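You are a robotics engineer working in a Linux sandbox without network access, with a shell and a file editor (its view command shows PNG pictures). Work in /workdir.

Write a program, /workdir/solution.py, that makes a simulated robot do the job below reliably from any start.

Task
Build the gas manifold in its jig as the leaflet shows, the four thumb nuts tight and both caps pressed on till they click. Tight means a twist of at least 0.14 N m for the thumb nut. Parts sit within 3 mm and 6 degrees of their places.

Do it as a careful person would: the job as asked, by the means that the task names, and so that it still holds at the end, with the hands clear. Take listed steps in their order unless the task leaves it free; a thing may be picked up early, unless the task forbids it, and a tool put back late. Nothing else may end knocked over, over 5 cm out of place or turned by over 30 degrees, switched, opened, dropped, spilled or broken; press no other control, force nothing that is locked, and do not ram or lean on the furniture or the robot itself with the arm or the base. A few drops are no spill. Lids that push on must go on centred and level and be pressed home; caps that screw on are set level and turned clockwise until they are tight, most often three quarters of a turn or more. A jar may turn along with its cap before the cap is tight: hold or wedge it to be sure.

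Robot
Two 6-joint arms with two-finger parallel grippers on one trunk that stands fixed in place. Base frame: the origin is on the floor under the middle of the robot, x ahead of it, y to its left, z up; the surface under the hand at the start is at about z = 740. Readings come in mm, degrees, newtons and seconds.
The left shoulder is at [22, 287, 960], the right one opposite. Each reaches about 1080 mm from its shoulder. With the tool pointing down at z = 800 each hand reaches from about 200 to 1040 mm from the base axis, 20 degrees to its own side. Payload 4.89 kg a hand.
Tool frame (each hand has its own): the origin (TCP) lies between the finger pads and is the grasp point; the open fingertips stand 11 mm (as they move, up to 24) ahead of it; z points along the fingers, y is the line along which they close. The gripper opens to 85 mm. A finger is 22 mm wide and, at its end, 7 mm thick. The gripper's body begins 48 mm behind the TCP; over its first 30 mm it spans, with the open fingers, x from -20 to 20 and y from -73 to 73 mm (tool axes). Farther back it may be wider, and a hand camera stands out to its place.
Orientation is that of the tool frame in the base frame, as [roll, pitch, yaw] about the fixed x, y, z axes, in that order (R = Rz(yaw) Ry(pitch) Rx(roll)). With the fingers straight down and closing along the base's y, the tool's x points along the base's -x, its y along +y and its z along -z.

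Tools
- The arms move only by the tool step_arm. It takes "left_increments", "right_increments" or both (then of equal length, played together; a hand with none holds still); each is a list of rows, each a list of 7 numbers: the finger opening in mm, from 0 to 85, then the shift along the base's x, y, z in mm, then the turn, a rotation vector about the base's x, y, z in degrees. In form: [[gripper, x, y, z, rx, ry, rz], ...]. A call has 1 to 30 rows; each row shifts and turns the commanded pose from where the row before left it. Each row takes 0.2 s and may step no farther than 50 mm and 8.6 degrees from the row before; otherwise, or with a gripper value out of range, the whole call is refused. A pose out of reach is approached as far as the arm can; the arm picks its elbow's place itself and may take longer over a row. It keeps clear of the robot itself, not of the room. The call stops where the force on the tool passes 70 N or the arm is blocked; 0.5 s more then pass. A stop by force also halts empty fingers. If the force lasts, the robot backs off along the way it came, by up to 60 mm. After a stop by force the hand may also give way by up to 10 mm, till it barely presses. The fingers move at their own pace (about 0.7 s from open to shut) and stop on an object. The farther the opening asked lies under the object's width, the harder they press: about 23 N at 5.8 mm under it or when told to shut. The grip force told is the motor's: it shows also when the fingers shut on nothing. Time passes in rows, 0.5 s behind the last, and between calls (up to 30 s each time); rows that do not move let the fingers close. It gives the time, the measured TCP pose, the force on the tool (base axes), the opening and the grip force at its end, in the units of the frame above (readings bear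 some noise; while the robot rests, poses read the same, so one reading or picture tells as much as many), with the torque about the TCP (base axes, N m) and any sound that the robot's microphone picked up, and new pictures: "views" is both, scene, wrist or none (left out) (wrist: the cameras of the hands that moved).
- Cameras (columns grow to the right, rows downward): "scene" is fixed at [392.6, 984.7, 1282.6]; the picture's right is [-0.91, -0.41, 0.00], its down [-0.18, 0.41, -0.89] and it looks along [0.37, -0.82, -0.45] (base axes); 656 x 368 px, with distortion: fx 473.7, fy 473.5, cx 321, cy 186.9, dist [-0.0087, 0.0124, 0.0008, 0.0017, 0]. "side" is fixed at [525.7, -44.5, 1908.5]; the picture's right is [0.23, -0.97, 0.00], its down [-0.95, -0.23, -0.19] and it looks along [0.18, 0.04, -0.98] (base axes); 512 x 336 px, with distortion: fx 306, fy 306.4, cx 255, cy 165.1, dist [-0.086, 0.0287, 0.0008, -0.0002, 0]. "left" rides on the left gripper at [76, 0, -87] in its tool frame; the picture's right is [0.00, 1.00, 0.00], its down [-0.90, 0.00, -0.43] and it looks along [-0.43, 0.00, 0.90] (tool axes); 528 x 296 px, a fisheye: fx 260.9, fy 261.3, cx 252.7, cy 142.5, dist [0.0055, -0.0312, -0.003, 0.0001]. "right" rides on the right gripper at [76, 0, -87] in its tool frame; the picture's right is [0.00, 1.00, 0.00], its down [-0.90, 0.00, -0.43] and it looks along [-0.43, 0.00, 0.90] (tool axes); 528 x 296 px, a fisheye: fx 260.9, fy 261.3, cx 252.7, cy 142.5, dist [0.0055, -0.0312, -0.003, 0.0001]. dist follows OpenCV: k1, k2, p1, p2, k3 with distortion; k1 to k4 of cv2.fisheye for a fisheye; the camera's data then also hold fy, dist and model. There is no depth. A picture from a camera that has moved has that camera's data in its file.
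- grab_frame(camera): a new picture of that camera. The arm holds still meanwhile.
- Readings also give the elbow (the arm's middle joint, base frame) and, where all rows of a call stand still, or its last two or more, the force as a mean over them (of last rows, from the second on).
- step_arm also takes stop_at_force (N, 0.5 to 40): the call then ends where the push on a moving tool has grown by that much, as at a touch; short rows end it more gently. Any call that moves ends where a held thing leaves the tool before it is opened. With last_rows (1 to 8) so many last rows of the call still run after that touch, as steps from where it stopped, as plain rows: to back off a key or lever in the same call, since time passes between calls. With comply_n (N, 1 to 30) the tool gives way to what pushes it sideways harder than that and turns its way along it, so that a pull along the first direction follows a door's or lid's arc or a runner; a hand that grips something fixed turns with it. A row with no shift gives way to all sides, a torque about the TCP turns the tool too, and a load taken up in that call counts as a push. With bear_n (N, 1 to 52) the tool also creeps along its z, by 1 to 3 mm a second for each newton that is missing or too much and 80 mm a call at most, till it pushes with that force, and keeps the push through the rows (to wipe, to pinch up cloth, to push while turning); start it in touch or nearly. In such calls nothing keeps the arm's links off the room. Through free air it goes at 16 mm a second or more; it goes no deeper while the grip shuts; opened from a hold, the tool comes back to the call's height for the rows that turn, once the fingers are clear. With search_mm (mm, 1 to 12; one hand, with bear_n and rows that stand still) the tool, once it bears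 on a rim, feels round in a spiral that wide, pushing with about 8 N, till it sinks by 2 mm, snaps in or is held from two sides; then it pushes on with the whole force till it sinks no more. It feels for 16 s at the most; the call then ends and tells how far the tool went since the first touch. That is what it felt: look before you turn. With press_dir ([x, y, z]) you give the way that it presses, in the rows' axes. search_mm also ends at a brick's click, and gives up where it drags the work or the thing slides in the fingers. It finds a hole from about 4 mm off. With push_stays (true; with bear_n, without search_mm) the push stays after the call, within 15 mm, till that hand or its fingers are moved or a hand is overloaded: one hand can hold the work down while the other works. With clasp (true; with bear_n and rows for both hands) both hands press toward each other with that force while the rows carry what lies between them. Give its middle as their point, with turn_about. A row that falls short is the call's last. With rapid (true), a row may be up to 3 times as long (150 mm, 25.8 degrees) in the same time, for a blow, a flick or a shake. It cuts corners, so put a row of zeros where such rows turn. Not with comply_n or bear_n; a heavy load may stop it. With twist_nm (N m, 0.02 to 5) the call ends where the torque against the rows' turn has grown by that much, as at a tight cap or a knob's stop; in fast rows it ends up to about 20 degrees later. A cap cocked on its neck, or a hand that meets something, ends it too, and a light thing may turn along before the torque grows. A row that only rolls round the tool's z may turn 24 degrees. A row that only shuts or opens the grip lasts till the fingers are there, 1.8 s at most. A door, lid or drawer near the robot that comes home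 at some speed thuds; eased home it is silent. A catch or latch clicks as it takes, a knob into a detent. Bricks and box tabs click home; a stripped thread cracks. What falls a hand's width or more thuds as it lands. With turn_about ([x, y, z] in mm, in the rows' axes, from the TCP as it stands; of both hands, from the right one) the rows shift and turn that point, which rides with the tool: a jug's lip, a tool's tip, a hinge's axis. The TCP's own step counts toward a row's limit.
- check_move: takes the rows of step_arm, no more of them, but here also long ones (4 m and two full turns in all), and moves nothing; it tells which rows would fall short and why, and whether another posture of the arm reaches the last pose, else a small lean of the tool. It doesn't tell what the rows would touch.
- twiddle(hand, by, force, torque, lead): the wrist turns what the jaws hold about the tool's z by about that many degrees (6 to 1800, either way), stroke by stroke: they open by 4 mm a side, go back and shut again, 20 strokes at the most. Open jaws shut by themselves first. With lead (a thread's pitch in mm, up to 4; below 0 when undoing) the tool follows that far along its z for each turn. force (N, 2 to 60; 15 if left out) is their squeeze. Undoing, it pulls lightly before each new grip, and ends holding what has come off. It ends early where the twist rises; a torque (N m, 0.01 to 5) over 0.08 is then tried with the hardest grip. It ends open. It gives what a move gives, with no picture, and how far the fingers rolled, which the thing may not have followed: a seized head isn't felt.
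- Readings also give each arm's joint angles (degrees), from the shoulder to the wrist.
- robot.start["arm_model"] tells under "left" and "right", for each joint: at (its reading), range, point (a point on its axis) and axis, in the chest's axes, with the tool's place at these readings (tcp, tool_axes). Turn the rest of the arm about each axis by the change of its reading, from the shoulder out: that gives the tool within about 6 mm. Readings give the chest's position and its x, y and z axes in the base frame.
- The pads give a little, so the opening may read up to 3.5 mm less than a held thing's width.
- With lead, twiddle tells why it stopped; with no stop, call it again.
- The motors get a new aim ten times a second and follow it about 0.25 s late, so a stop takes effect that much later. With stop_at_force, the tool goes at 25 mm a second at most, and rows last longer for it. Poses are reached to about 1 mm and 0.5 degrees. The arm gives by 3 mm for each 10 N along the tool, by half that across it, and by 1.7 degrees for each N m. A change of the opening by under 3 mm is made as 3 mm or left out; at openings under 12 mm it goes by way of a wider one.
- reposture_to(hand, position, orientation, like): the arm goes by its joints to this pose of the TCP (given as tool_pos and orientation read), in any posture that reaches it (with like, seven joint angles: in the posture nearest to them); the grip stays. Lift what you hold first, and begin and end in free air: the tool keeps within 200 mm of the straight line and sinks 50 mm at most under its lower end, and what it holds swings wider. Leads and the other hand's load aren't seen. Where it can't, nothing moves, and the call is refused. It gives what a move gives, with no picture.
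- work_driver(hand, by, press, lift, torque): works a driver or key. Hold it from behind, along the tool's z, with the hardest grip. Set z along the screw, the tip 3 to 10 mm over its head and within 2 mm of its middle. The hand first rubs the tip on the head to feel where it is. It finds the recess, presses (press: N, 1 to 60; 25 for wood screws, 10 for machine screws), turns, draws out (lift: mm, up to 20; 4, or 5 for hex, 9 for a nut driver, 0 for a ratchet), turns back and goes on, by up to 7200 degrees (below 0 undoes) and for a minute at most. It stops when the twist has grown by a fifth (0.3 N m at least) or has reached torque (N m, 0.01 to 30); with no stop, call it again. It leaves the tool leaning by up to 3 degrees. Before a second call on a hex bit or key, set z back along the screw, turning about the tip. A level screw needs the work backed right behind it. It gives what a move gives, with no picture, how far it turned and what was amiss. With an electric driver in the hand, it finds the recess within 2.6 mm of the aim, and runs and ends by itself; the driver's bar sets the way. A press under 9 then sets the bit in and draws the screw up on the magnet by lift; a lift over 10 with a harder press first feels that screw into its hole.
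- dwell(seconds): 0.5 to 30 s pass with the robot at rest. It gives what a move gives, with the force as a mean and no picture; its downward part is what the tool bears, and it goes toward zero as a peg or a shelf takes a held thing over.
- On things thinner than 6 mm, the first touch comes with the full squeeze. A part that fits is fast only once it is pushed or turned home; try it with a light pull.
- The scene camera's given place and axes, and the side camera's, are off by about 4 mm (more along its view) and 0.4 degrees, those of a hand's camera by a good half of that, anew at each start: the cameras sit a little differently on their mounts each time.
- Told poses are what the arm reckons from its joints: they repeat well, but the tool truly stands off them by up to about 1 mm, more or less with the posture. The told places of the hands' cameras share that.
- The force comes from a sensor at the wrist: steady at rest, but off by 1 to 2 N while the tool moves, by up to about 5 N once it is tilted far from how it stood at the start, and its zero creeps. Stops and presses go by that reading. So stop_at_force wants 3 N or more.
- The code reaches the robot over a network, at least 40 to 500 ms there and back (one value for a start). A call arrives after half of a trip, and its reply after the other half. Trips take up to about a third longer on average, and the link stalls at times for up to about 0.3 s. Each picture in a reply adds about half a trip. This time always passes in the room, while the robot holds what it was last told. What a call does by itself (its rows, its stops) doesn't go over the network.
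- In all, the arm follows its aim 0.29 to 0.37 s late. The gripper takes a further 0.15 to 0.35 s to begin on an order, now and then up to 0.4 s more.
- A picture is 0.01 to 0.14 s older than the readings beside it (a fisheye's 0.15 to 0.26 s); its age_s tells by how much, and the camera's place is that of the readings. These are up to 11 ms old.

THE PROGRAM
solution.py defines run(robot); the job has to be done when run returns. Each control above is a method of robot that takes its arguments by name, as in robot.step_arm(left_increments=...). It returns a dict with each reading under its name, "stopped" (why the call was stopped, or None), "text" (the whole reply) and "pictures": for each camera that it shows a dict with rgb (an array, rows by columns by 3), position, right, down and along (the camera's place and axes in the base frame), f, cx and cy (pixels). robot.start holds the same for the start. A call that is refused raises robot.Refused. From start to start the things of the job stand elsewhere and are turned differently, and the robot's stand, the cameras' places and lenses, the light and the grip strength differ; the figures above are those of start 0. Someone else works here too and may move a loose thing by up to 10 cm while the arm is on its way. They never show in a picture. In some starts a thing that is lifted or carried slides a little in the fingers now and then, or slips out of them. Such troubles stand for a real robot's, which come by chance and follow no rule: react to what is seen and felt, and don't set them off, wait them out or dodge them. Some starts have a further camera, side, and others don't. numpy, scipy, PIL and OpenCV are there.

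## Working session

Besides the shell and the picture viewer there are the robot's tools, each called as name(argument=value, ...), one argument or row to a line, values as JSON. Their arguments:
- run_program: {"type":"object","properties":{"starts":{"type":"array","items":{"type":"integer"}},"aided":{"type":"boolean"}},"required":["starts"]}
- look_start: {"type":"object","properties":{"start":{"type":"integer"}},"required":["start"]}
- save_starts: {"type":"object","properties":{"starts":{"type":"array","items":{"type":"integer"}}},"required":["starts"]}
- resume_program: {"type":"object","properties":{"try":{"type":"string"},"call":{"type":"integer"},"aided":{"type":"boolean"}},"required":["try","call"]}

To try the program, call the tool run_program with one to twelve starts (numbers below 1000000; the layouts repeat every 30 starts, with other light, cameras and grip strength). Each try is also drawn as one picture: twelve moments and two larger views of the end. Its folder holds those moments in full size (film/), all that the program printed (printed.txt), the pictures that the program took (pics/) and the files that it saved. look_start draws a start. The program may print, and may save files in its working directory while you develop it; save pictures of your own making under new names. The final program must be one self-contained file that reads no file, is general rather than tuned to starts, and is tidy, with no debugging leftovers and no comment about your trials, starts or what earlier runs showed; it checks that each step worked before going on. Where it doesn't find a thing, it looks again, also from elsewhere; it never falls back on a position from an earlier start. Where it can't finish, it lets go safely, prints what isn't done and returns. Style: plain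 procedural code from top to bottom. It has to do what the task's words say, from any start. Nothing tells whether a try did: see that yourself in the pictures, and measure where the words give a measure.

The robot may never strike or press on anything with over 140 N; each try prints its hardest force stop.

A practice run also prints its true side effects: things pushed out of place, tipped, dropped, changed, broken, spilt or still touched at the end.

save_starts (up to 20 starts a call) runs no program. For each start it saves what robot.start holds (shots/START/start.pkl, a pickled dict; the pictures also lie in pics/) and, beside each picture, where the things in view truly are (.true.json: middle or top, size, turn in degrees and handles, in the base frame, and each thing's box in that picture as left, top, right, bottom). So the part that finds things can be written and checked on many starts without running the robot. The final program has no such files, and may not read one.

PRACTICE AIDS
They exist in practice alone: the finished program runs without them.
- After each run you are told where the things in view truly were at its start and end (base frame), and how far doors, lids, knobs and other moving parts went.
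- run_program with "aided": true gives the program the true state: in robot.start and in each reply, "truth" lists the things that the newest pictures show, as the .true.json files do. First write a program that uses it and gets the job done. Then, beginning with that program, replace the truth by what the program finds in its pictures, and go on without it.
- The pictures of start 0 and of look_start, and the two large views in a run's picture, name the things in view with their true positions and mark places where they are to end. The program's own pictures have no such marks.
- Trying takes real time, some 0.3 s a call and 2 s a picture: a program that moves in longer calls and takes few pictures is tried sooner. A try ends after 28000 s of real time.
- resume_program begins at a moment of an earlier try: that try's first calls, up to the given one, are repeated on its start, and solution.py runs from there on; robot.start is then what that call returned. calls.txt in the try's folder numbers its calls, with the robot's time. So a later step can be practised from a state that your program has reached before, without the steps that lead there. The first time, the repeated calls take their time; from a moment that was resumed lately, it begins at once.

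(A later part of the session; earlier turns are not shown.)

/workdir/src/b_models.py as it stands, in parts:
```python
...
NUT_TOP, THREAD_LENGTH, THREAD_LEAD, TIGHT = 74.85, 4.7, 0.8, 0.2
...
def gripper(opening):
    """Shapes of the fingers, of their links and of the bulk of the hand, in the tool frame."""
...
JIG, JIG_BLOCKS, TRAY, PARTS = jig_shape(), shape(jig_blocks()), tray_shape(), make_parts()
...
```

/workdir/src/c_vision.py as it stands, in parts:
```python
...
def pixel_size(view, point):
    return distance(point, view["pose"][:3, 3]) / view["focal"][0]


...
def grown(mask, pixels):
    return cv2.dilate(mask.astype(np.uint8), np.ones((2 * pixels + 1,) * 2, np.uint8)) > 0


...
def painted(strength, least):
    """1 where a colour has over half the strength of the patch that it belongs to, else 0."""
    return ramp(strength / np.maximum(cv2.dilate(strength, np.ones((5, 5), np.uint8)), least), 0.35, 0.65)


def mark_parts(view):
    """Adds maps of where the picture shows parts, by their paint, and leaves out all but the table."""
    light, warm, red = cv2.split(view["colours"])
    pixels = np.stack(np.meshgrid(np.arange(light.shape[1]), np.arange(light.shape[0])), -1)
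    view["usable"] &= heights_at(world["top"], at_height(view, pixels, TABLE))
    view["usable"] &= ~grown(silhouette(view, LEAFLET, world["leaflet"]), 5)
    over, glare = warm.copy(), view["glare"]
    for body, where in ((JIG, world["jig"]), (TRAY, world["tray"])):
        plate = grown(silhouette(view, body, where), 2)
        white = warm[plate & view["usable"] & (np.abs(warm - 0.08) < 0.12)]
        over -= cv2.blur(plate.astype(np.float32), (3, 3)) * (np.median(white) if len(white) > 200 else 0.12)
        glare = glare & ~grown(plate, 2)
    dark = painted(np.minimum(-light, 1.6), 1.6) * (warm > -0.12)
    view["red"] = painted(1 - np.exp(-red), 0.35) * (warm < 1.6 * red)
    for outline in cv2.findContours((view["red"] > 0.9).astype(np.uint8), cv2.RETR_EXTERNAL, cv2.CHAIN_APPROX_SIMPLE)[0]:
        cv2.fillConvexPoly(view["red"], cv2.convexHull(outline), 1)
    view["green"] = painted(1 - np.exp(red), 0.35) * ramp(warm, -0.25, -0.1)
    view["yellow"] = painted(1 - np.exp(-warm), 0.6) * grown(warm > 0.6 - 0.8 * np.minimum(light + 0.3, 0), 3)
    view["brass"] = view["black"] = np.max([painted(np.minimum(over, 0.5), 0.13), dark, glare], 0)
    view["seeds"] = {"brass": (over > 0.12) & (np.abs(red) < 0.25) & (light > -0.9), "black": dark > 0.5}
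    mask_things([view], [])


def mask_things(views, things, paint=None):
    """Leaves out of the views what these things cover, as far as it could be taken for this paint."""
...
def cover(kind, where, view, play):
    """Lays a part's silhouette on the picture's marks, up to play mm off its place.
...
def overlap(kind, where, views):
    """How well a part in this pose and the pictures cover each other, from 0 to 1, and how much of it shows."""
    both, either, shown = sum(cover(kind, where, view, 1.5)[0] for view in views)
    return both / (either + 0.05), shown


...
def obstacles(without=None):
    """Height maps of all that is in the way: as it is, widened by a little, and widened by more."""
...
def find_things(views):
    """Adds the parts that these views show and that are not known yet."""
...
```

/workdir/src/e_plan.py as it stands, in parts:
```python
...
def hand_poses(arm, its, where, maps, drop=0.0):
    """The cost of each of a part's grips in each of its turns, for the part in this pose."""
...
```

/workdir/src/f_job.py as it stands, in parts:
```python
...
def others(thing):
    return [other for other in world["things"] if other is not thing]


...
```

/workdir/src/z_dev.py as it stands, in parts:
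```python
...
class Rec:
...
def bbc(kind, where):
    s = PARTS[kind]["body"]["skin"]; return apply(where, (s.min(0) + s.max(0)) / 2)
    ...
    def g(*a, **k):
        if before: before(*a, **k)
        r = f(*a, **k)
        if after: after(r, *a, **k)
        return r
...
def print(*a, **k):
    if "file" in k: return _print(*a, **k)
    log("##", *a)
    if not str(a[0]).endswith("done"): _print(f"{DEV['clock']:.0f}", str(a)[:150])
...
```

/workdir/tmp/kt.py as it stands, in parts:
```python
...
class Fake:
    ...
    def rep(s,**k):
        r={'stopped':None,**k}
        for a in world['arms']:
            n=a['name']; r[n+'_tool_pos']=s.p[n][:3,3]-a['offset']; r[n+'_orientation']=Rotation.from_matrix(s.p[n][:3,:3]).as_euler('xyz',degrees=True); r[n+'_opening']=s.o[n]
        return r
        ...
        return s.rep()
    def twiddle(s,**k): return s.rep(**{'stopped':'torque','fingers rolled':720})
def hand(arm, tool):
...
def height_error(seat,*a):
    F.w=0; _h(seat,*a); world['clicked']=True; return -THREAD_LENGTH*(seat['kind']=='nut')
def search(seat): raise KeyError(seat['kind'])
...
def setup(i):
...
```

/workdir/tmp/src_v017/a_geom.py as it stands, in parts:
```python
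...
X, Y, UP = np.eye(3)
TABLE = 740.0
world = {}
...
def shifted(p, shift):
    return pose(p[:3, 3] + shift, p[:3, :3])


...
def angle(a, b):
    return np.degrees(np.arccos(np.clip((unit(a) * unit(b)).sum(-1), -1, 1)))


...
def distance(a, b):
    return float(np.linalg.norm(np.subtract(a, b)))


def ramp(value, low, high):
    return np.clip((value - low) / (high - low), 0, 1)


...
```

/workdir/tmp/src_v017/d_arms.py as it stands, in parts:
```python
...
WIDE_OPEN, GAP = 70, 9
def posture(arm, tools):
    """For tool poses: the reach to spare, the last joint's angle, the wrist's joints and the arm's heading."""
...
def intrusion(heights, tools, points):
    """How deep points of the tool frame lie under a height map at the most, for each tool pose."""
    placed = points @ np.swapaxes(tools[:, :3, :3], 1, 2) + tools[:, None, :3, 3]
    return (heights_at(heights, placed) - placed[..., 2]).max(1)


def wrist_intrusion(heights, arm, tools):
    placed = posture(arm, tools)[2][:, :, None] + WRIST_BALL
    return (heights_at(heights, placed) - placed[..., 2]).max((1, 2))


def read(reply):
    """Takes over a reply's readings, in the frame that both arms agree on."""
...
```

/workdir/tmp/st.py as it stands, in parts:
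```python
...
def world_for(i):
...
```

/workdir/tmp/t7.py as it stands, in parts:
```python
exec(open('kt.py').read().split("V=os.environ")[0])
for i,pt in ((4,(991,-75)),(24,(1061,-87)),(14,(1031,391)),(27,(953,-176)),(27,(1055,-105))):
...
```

View /workdir/tmp/a.png

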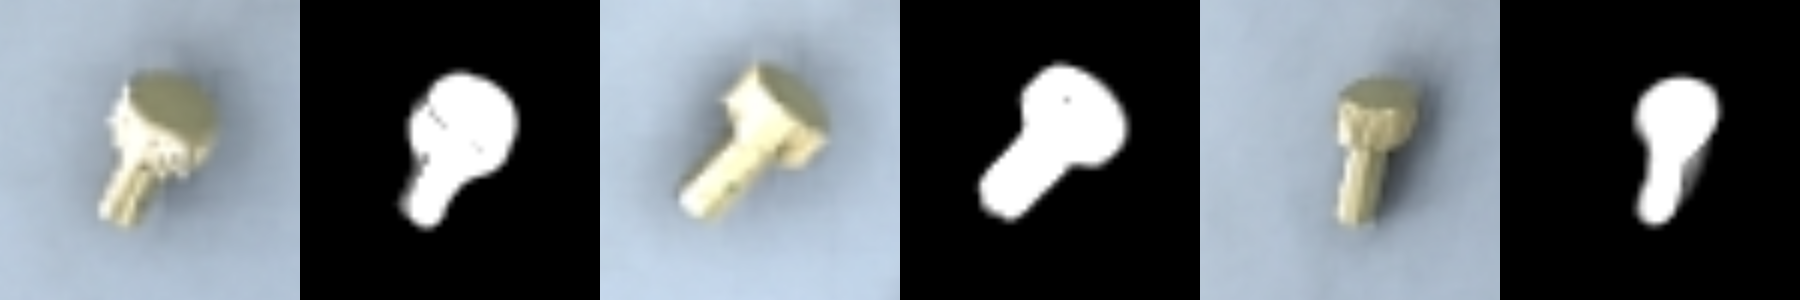

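```bash
cd /workdir/tmp; cat > t9.py <<'E'
exec(open('st.py').read().split("if __name__=='__main__':\n  for i in map(int,sys.argv[1:]):\n    S,T")[0])
S,T=world_for(13)
print([(t['centre'],t['tilt']) for t in T if 'nut' in t['name']])
find_things(S)
t=min(world['things'],key=lambda t:distance(bbc(t['kind'],t['pose']),(750,-360,749)))
c=np.array((750,-360,749.))
w=shifted(t['pose'],c-bbc('nut',t['pose']))
for i,v in enumerate(S):
    mask_things([v],others(t)); a,s=cover('nut',w,v,10)
    if a[2]>.5: print(i,v['arm']['name'],v['pose'][:3,3],round(pixel_size(v,c),2),a,s)
E
python t9.py
```

```text
[([942.0, -145.0, 749.0], 77), ([909.0, -204.0, 757.0], 180), ([750.0, -360.0, 749.0], 77)]
0 left [ 610.94  139.23 1070.63] 2.34 [0.78 1.01 0.99] [0. 0. 0.]
6 right [ 617.63  -70.   1066.33] 1.72 [0.82 1.   1.  ] [1.76 1.74 0.  ]
7 right [ 617.73 -250.71 1066.44] 1.38 [0.85 1.02 1.  ] [ 1.45 -1.63  0.  ]
8 right [ 617.53 -430.71 1066.54] 1.35 [0.92 1.07 1.  ] [ 0.03 -2.74  0.  ]
9 right [ 777.73 -429.81 1066.13] 1.25 [0.67 0.74 0.72] [2.51 0.06 0.  ]
10 right [ 777.43 -249.7  1066.43] 1.29 [0.57 0.68 0.61] [0.31 2.61 0.  ]
11 right [ 777.53  -69.5  1066.43] 1.65 [0.85 1.04 1.  ] [2.55 4.45 0.  ]
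20 right [700.52 -36.9  967.15] 1.51 [0.72 0.83 0.8 ] [1.63 2.39 0.  ]
```

```bash
cd /workdir && python - <<'E'
def sub(f,a,b):
    s=open(f).read(); assert s.count(a)==1,(f,a,s.count(a))
    open(f,'w').write(s.replace(a,b))
f='src/c_vision.py'
sub(f,'''    both, either, shown = sum(cover(kind, where, view, 1.5)[0] for view in views)
''','''    both, either, shown = sum(cover(kind, where, view, 1 + 1.2 * pixel_size(view, where[:3, 3]))[0] for view in views)
''')
sub(f,'''    over, glare = warm.copy(), view["glare"]
''','''    around = cv2.medianBlur(np.clip(128 + 150 * light * view["usable"], 0, 255).astype(np.uint8), 61) / 150 - 128 / 150
    over, glare = warm.copy(), np.maximum(view["glare"], ramp(light - np.maximum(around, 0), 0.08, 0.16))
''')
sub(f,'glare = glare & ~grown(plate, 2)','glare = glare * ~grown(plate, 2)')
E
cd tmp; cat > t9.py <<'E'
exec(open('st.py').read().split("if __name__=='__main__':\n  for i in map(int,sys.argv[1:]):\n    S,T")[0])
ims=[]
for i in (6,17,22,2):
  S,T=world_for(i)
  for v in (S[1],S[7],S[14]): ims+= [v['rgb'][:,:,::-1],cv2.merge([(v['brass']*v['usable']*255).astype(np.uint8)]*3)]
sheet_r(ims,4)
E
python t9.py
```

```text
(no output)
```

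View /workdir/tmp/a.png

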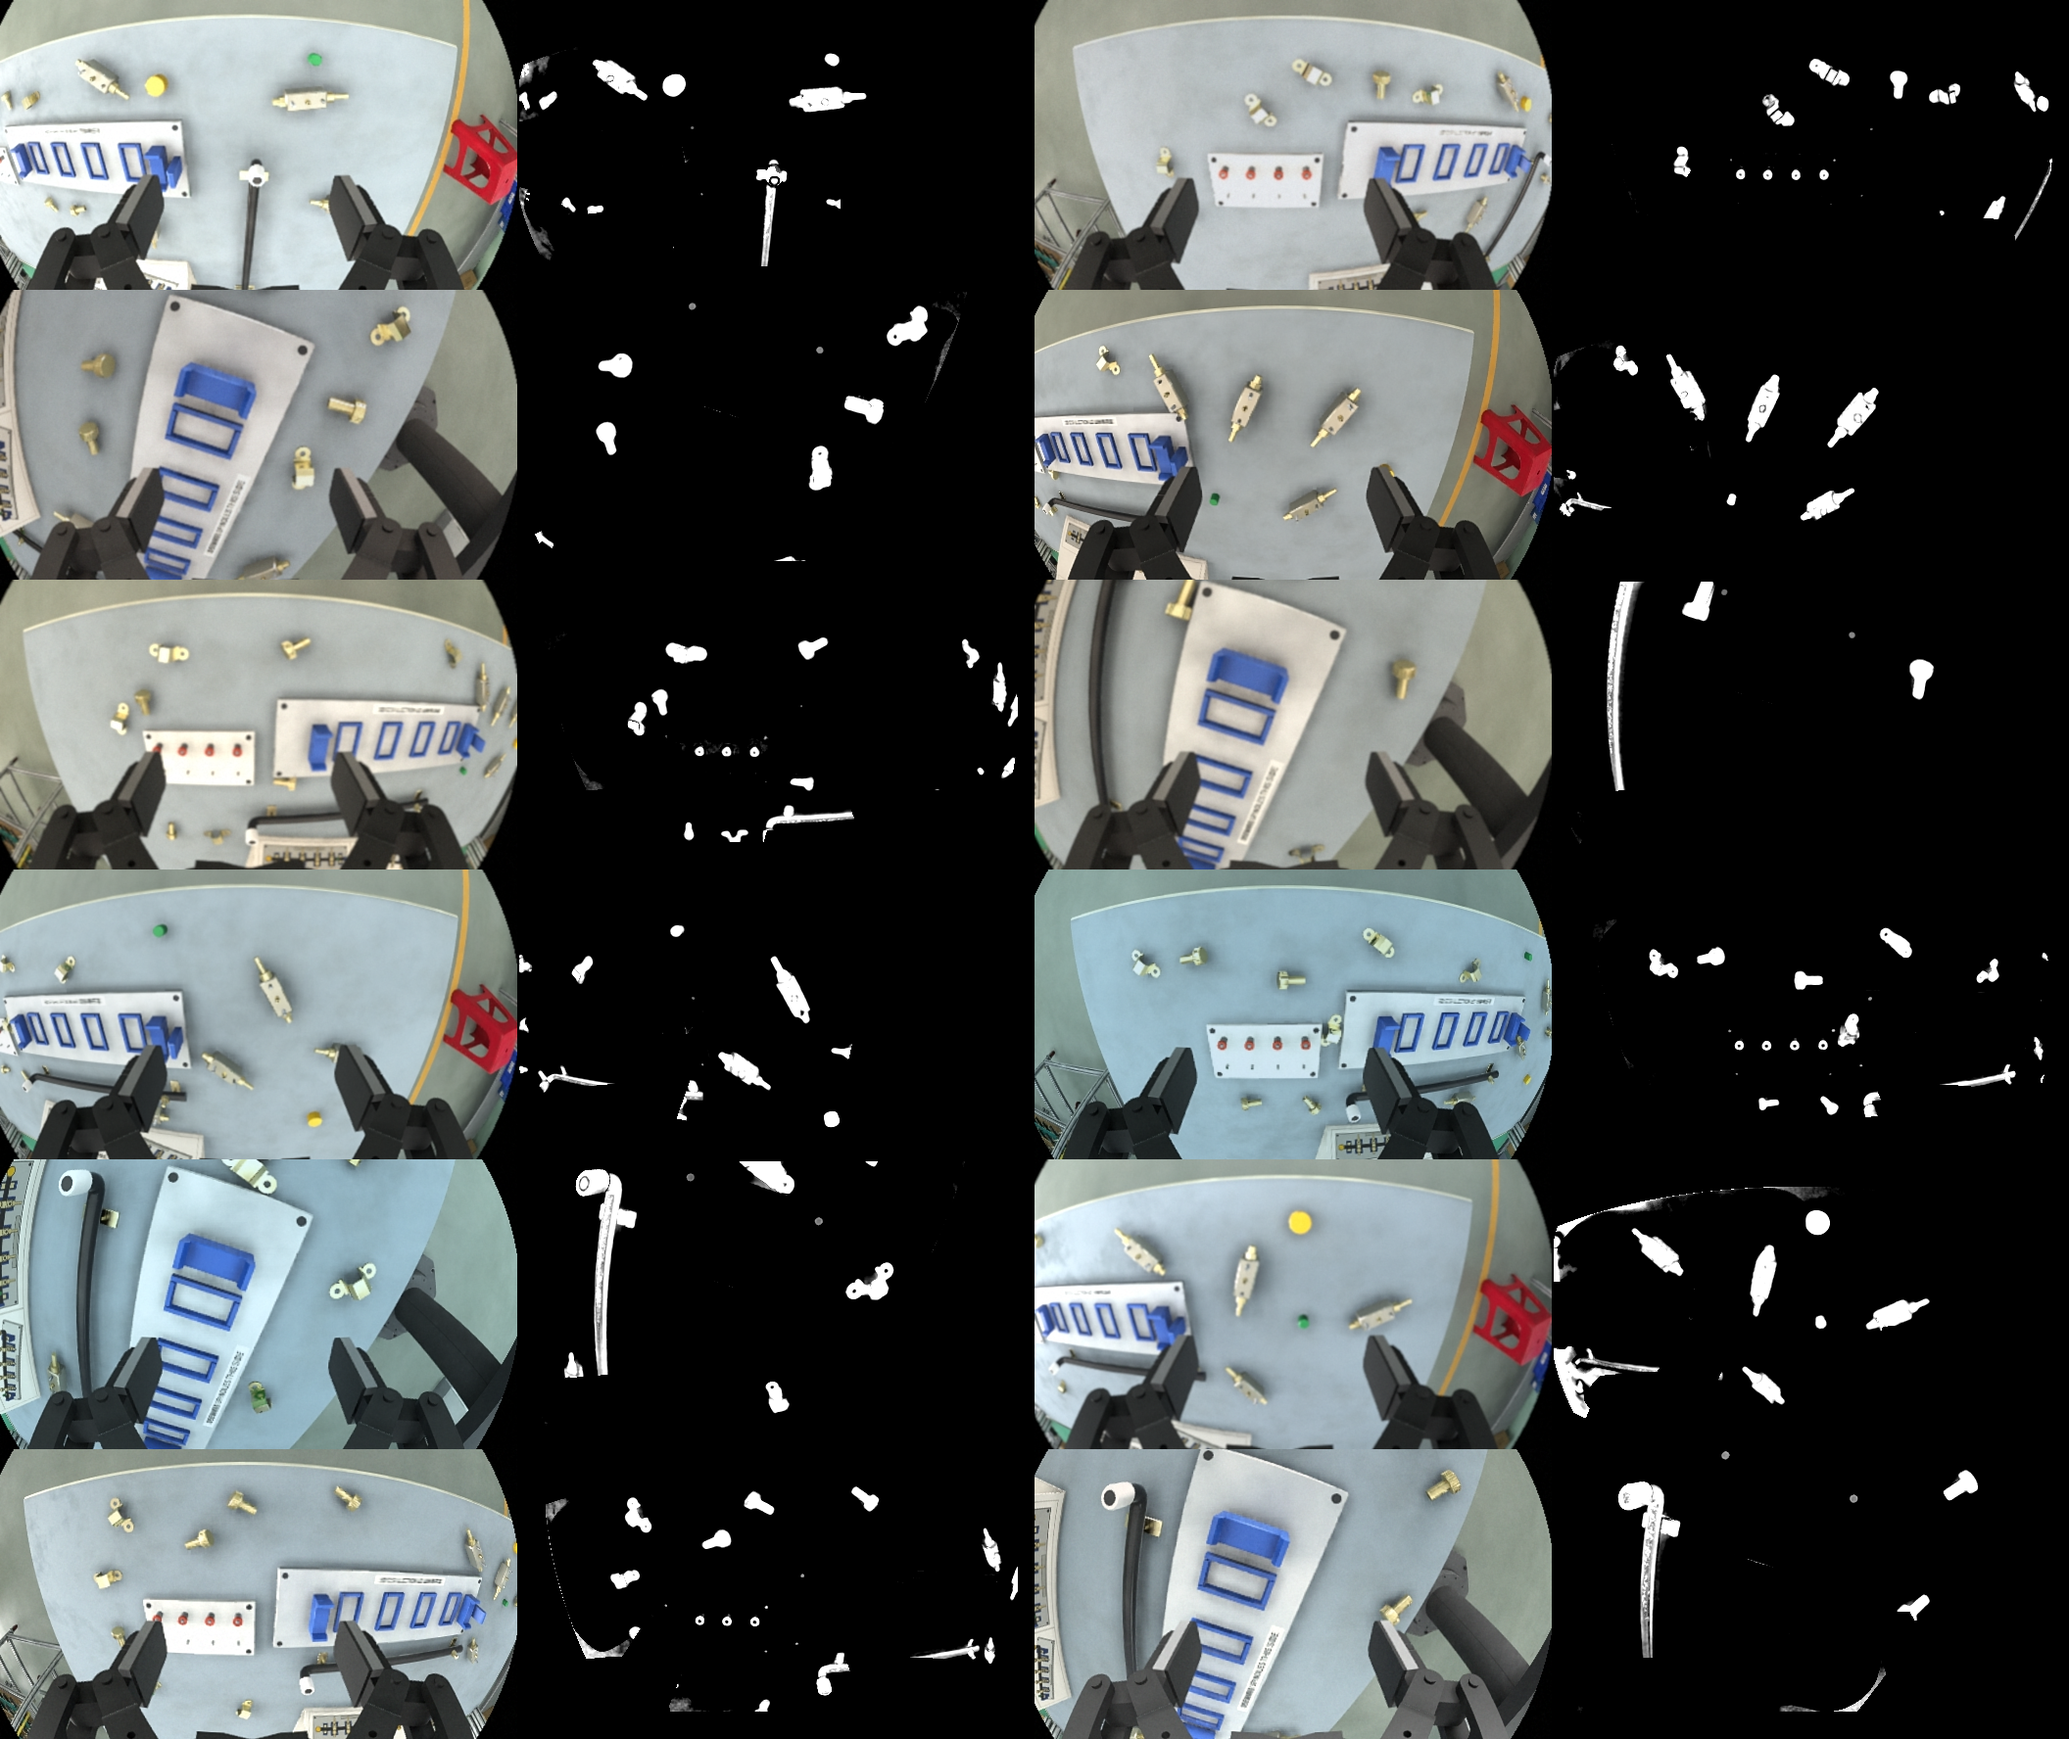

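```bash
cd /workdir && python - <<'E'
def sub(f,a,b):
    s=open(f).read(); assert s.count(a)==1,(f,a,s.count(a))
    open(f,'w').write(s.replace(a,b))
f='src/c_vision.py'
sub(f,'''    around = cv2.medianBlur(np.clip(128 + 150 * light * view["usable"], 0, 255).astype(np.uint8), 61) / 150 - 128 / 150
    over, glare = warm.copy(), np.maximum(view["glare"], ramp(light - np.maximum(around, 0), 0.08, 0.16))
''','''    around = cv2.medianBlur((255 * ramp(np.where(view["usable"], light, 1), 0, 1)).astype(np.uint8), 61) / 255
    over, glare = warm.copy(), np.maximum(view["glare"], ramp(light - around, 0.08, 0.16))
''')
sub(f,'''np.max([painted(np.minimum(over, 0.5), 0.13), dark, glare], 0)''','''np.max([painted(np.minimum(over, 0.5), 0.13), dark, glare], 0).astype(np.float32)''')
E
cd tmp; python t9.py; export OMP_NUM_THREADS=1 OPENBLAS_NUM_THREADS=1
(python st.py $(seq 0 2 29) > o1.txt 2>&1 &  python st.py $(seq 1 2 29) > o2.txt 2>&1; wait); cat o1.txt o2.txt | sort -n
```

```text
0 19  True missed [] t 10.9
1 19  True missed [] t 11.0
2 19 pipe0.66 True missed [] t 11.0
3 19  True missed [] t 11.2
4 19 test0.70<[990. 232. 748.] tilt 0 true manifold pipe [ 60.5 133.4 -24.6] 0> True missed [] t 10.7
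5 19  True missed [] t 10.7
6 19 pipe0.69 True missed [] t 10.8
7 19  True missed [] t 11.0
8 19  True missed [] t 11.5
9 19 pipe0.69 True missed [] t 10.5
10 19 pipe0.67 test0.68 True missed [] t 10.1
11 19 pipe0.70 nut0.68 nut0.70 True missed [] t 11.7
12 19 pipe0.69 True missed [] t 10.1
13 19 nut0.68<[ 753. -356.  749.] tilt 78 true thumb nut [ 2.5  4.4 -0.1] 77> True missed [] t 10.9
14 19 nut0.80<[1033.  -93.  751.] tilt 90 true thumb nut [-1.3  0.3  1.9] 77> True missed [] t 9.5
15 19 pipe0.68 True missed [] t 9.9
16 19 nut0.69 True missed [] t 11.3
17 19  True missed [] t 10.9
18 19  True missed [] t 11.0
19 19  True missed [] t 12.2
20 19 pipe0.69 True missed [] t 11.4
21 19  True missed [] t 10.9
22 19  True missed [] t 12.6
23 19  True missed [] t 11.3
24 19 pipe0.69 nut0.80<[ 783. -110.  751.] tilt 90 true thumb nut [ 1.1  0.1 -2. ] 96> True missed [] t 11.7
25 19  True missed [] t 11.2
26 19  True missed [] t 11.4
27 19  True missed [] t 12.0
28 19  True missed [] t 11.2
29 19  True missed [] t 11.3
```

```bash
cd /workdir/tmp; export OMP_NUM_THREADS=1 OPENBLAS_NUM_THREADS=1
python - <<'E'
s=open('kt.py').read()
s=s.replace("return -THREAD_LENGTH*(seat['kind']=='nut')","return -THREAD_LENGTH*(seat['kind']=='nut')")
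s=s.replace("def twiddle(s,**k): return s.rep(**{'stopped':'torque','fingers rolled':720})","def twiddle(s,**k): return s.rep(**{'stopped':'torque','fingers rolled':720})")
open('kt.py','w').write(s)
E
(python kt.py 4 24 27 > o1.txt 2>&1 &  python kt.py 14 26 10 > o2.txt 2>&1; wait); cat o1.txt o2.txt
```

```text
4 [805. 112.]
     direct saddle [991. -75. 751.] 6.0 r t22 y-2 -> [805.  -0. 778.] r t22 y90
     relay nut [ 937. -377.  749.] 8.8 r t27 y33 -> [685. -96. 745.] r t27 y60
  {'inspect': 20, 'grasp': 20} sim 854 cpu 16 spare 5.5 roll 160
24 [805. 163.]
   FAIL nut [  19.5  -112.5    44.55] KeyError('nut') [array([1061.,  -87.,  749.])]
  {'inspect': 18, 'grasp': 18} sim 754 cpu 10 spare 12.1 roll 163
27 [805. 113.]
     direct saddle [ 953. -176.  751.] 4.2 r t8 y10 -> [805.  75. 778.] r t8 y90
     relay saddle [1055. -105.  751.] 15.7 r t56 y-121 -> [694. -40. 740.] r t56 y-120
     relay nut [ 912. -203.  757.] 12.3 r t35 y-0 -> [914. -59. 755.] r t47 y-90
  {'inspect': 21, 'grasp': 21} sim 891 cpu 15 spare 2.4 roll 160
14 [855. 112.]
     direct valve [1023.  387.  760.] 7.9 l t12 y117 -> [855.  -0. 752.] l t12 y0
     direct pipe [981.  99. 773.] 4.3 l t16 y-91 -> [855. 112. 773.] l t16 y-91
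     relay nut [1033.  -93.  751.] 15.5 r t30 y-128 -> [967. -56. 745.] r t32 y27
  {'inspect': 20, 'grasp': 20} sim 857 cpu 12 spare 4.0 roll 165
26 [855.  62.]
     direct valve [969. 491. 760.] 7.3 l t12 y154 -> [855. -50. 752.] l t12 y-0
     direct seal [ 863. -295.  764.] 4.7 r t24 y-0 -> [855. 175. 778.] r t24 y-0
     relay pipe [994. -35. 773.] 14.0 r t23 y89 -> [738. 258. 740.] r t23 y92
     direct nut [ 915. -317.  757.] 4.7 r t36 y-53 -> [874. -50. 785.] r t42 y-75
  {'inspect': 20, 'grasp': 20} sim 867 cpu 9 spare -0.9 roll 144
10 [855. 112.]
     direct pipe [1003.  125.  773.] 5.0 l t26 y-88 -> [855. 112. 773.] l t26 y-92
     direct nut [ 754. -124.  749.] 6.3 r t16 y19 -> [874.  74. 785.] r t62 y30
     relay nut [1057. -131.  749.] 14.8 r t46 y21 -> [722. -71. 745.] r t12 y60
  {'inspect': 20, 'grasp': 20} sim 858 cpu 15 spare 4.2 roll 134
```

```bash
cd /workdir/tmp; cat t7.py; cat > t10.py <<'E'
exec(open('kt.py').read().split("V=os.environ")[0])
setup(24); F=world['robot']=Fake(); read(F.rep())
t=min(world['things'],key=lambda t:distance(bbc(t['kind'],t['pose']),(1061,-87,749)))
print(t['pose'].round(2),world['leaflet'].round(2))
m=obstacles(t)
im=cv2.applyColorMap(np.clip((obstacles()[0]-TABLE)*3+20*world['top'],0,255).astype(np.uint8),cv2.COLORMAP_TURBO)[350:800,500:1100]
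cv2.imwrite('a.png',cv2.resize(im[::-1,::-1],None,fx=2,fy=2))
its=PARTS['nut']
for arm in world['arms']:
    tools=t['pose']@its['turns'][:,None]@its['tools']; sp,roll,_,_=posture(arm,tools)
    tilt,slope=angle(tools[...,:3,2],-UP),np.degrees(np.arcsin(np.minimum(np.abs(tools[...,2,1]),1)))
    ok=(sp>5)&(abs(roll)<166)&(tilt<72)&(slope<32)
    print(arm['name'],ok.sum(),np.isfinite(hand_poses(arm,its,t['pose'],m)).sum())
    for i,j in np.argwhere(ok)[:400:6]:
        T=tools[i,j][None]; w=its['widths'][j]; g=gripper(round(w+GAP))
        print(i,j,w,round(tilt[i,j]),round(slope[i,j]),round(sp[i,j]),T[0,:3,2].round(2),'tips',intrusion(m[0],T,np.vstack([g['tips'],gripper(round(w))['tips']])).round(1),'bulk',intrusion(m[1],T,g['bulk']).round(1),'wrist',wrist_intrusion(m[2],arm,T).round())
E
python t10.py
```

```text
exec(open('kt.py').read().split("V=os.environ")[0])
for i,pt in ((4,(991,-75)),(24,(1061,-87)),(14,(1031,391)),(27,(953,-176)),(27,(1055,-105))):
    setup(i); F=Fake(); read(F.rep()); t=min(world['things'],key=lambda t:distance(t['pose'][:2,3],pt)); its=PARTS[t['kind']]
    if t['kind']!='valve': world['things']=[u for u in world['things'] if u['kind'] not in('pipe','valve')]
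    maps=obstacles(t); print(i,t['kind'])
    for arm in world['arms']:
        tools=(t['pose']@its['turns'][:,None]@its['tools']).reshape(-1,4,4); W=np.tile(its['widths'],len(its['turns']))
        spare,roll,_,_=posture(arm,tools); tilt=angle(tools[:,:3,2],-UP); slope=np.degrees(np.arcsin(abs(tools[:,2,1]).clip(0,1)))
        c=hand_poses(arm,its,t['pose'],maps).ravel(); print('  ',arm['name'],np.isfinite(c).sum())
        ok=np.flatnonzero((tilt<80)&(slope<32)); ok=ok[np.argsort(-spare[ok])][:5]
        for k in ok:
            if spare[k]<-15: continue
            g=gripper(round(W[k]+GAP))
            print(f"     w{W[k]} tilt {tilt[k]:.0f} spare {spare[k]:.0f} roll {roll[k]:.0f} tips {intrusion(maps[0],tools[k:k+1],g['tips'])[0]:.1f} bulk {intrusion(maps[1],tools[k:k+1],g['bulk'])[0]:.1f} wrist {wrist_intrusion(maps[2],arm,tools[k:k+1])[0]:.1f} cost {c[k]:.1f}")
[[  -0.19   -0.43   -0.88 1076.57]
 [   0.09   -0.9     0.42  -94.67]
 [  -0.98    0.      0.21  745.23]
 [   0.      0.      0.      1.  ]] [[   0.99   -0.12    0.   1035.71]
 [   0.12    0.99   -0.    212.93]
 [  -0.      0.      1.    740.  ]
 [   0.      0.      0.      1.  ]]
left 0 0
right 38 0
10 11 22 61 29 6 [ 0.84 -0.21 -0.49] tips [2.] bulk [17.5] wrist [24.]
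10 20 22 54 29 16 [ 0.8  -0.12 -0.59] tips [7.5] bulk [31.5] wrist [1.]
10 26 22 49 29 23 [ 0.75 -0.04 -0.66] tips [9.5] bulk [-5.9] wrist [-23.]
10 32 22 43 29 22 [ 0.69  0.04 -0.73] tips [6.1] bulk [1.3] wrist [-47.]
10 38 22 43 29 22 [ 0.69  0.04 -0.73] tips [1.3] bulk [-17.2] wrist [-52.]
10 44 22 38 29 18 [ 0.6   0.14 -0.79] tips [5.3] bulk [-16.2] wrist [-88.]
11 26 22 44 15 6 [ 0.68 -0.16 -0.72] tips [6.2] bulk [-7.] wrist [-60.]
```

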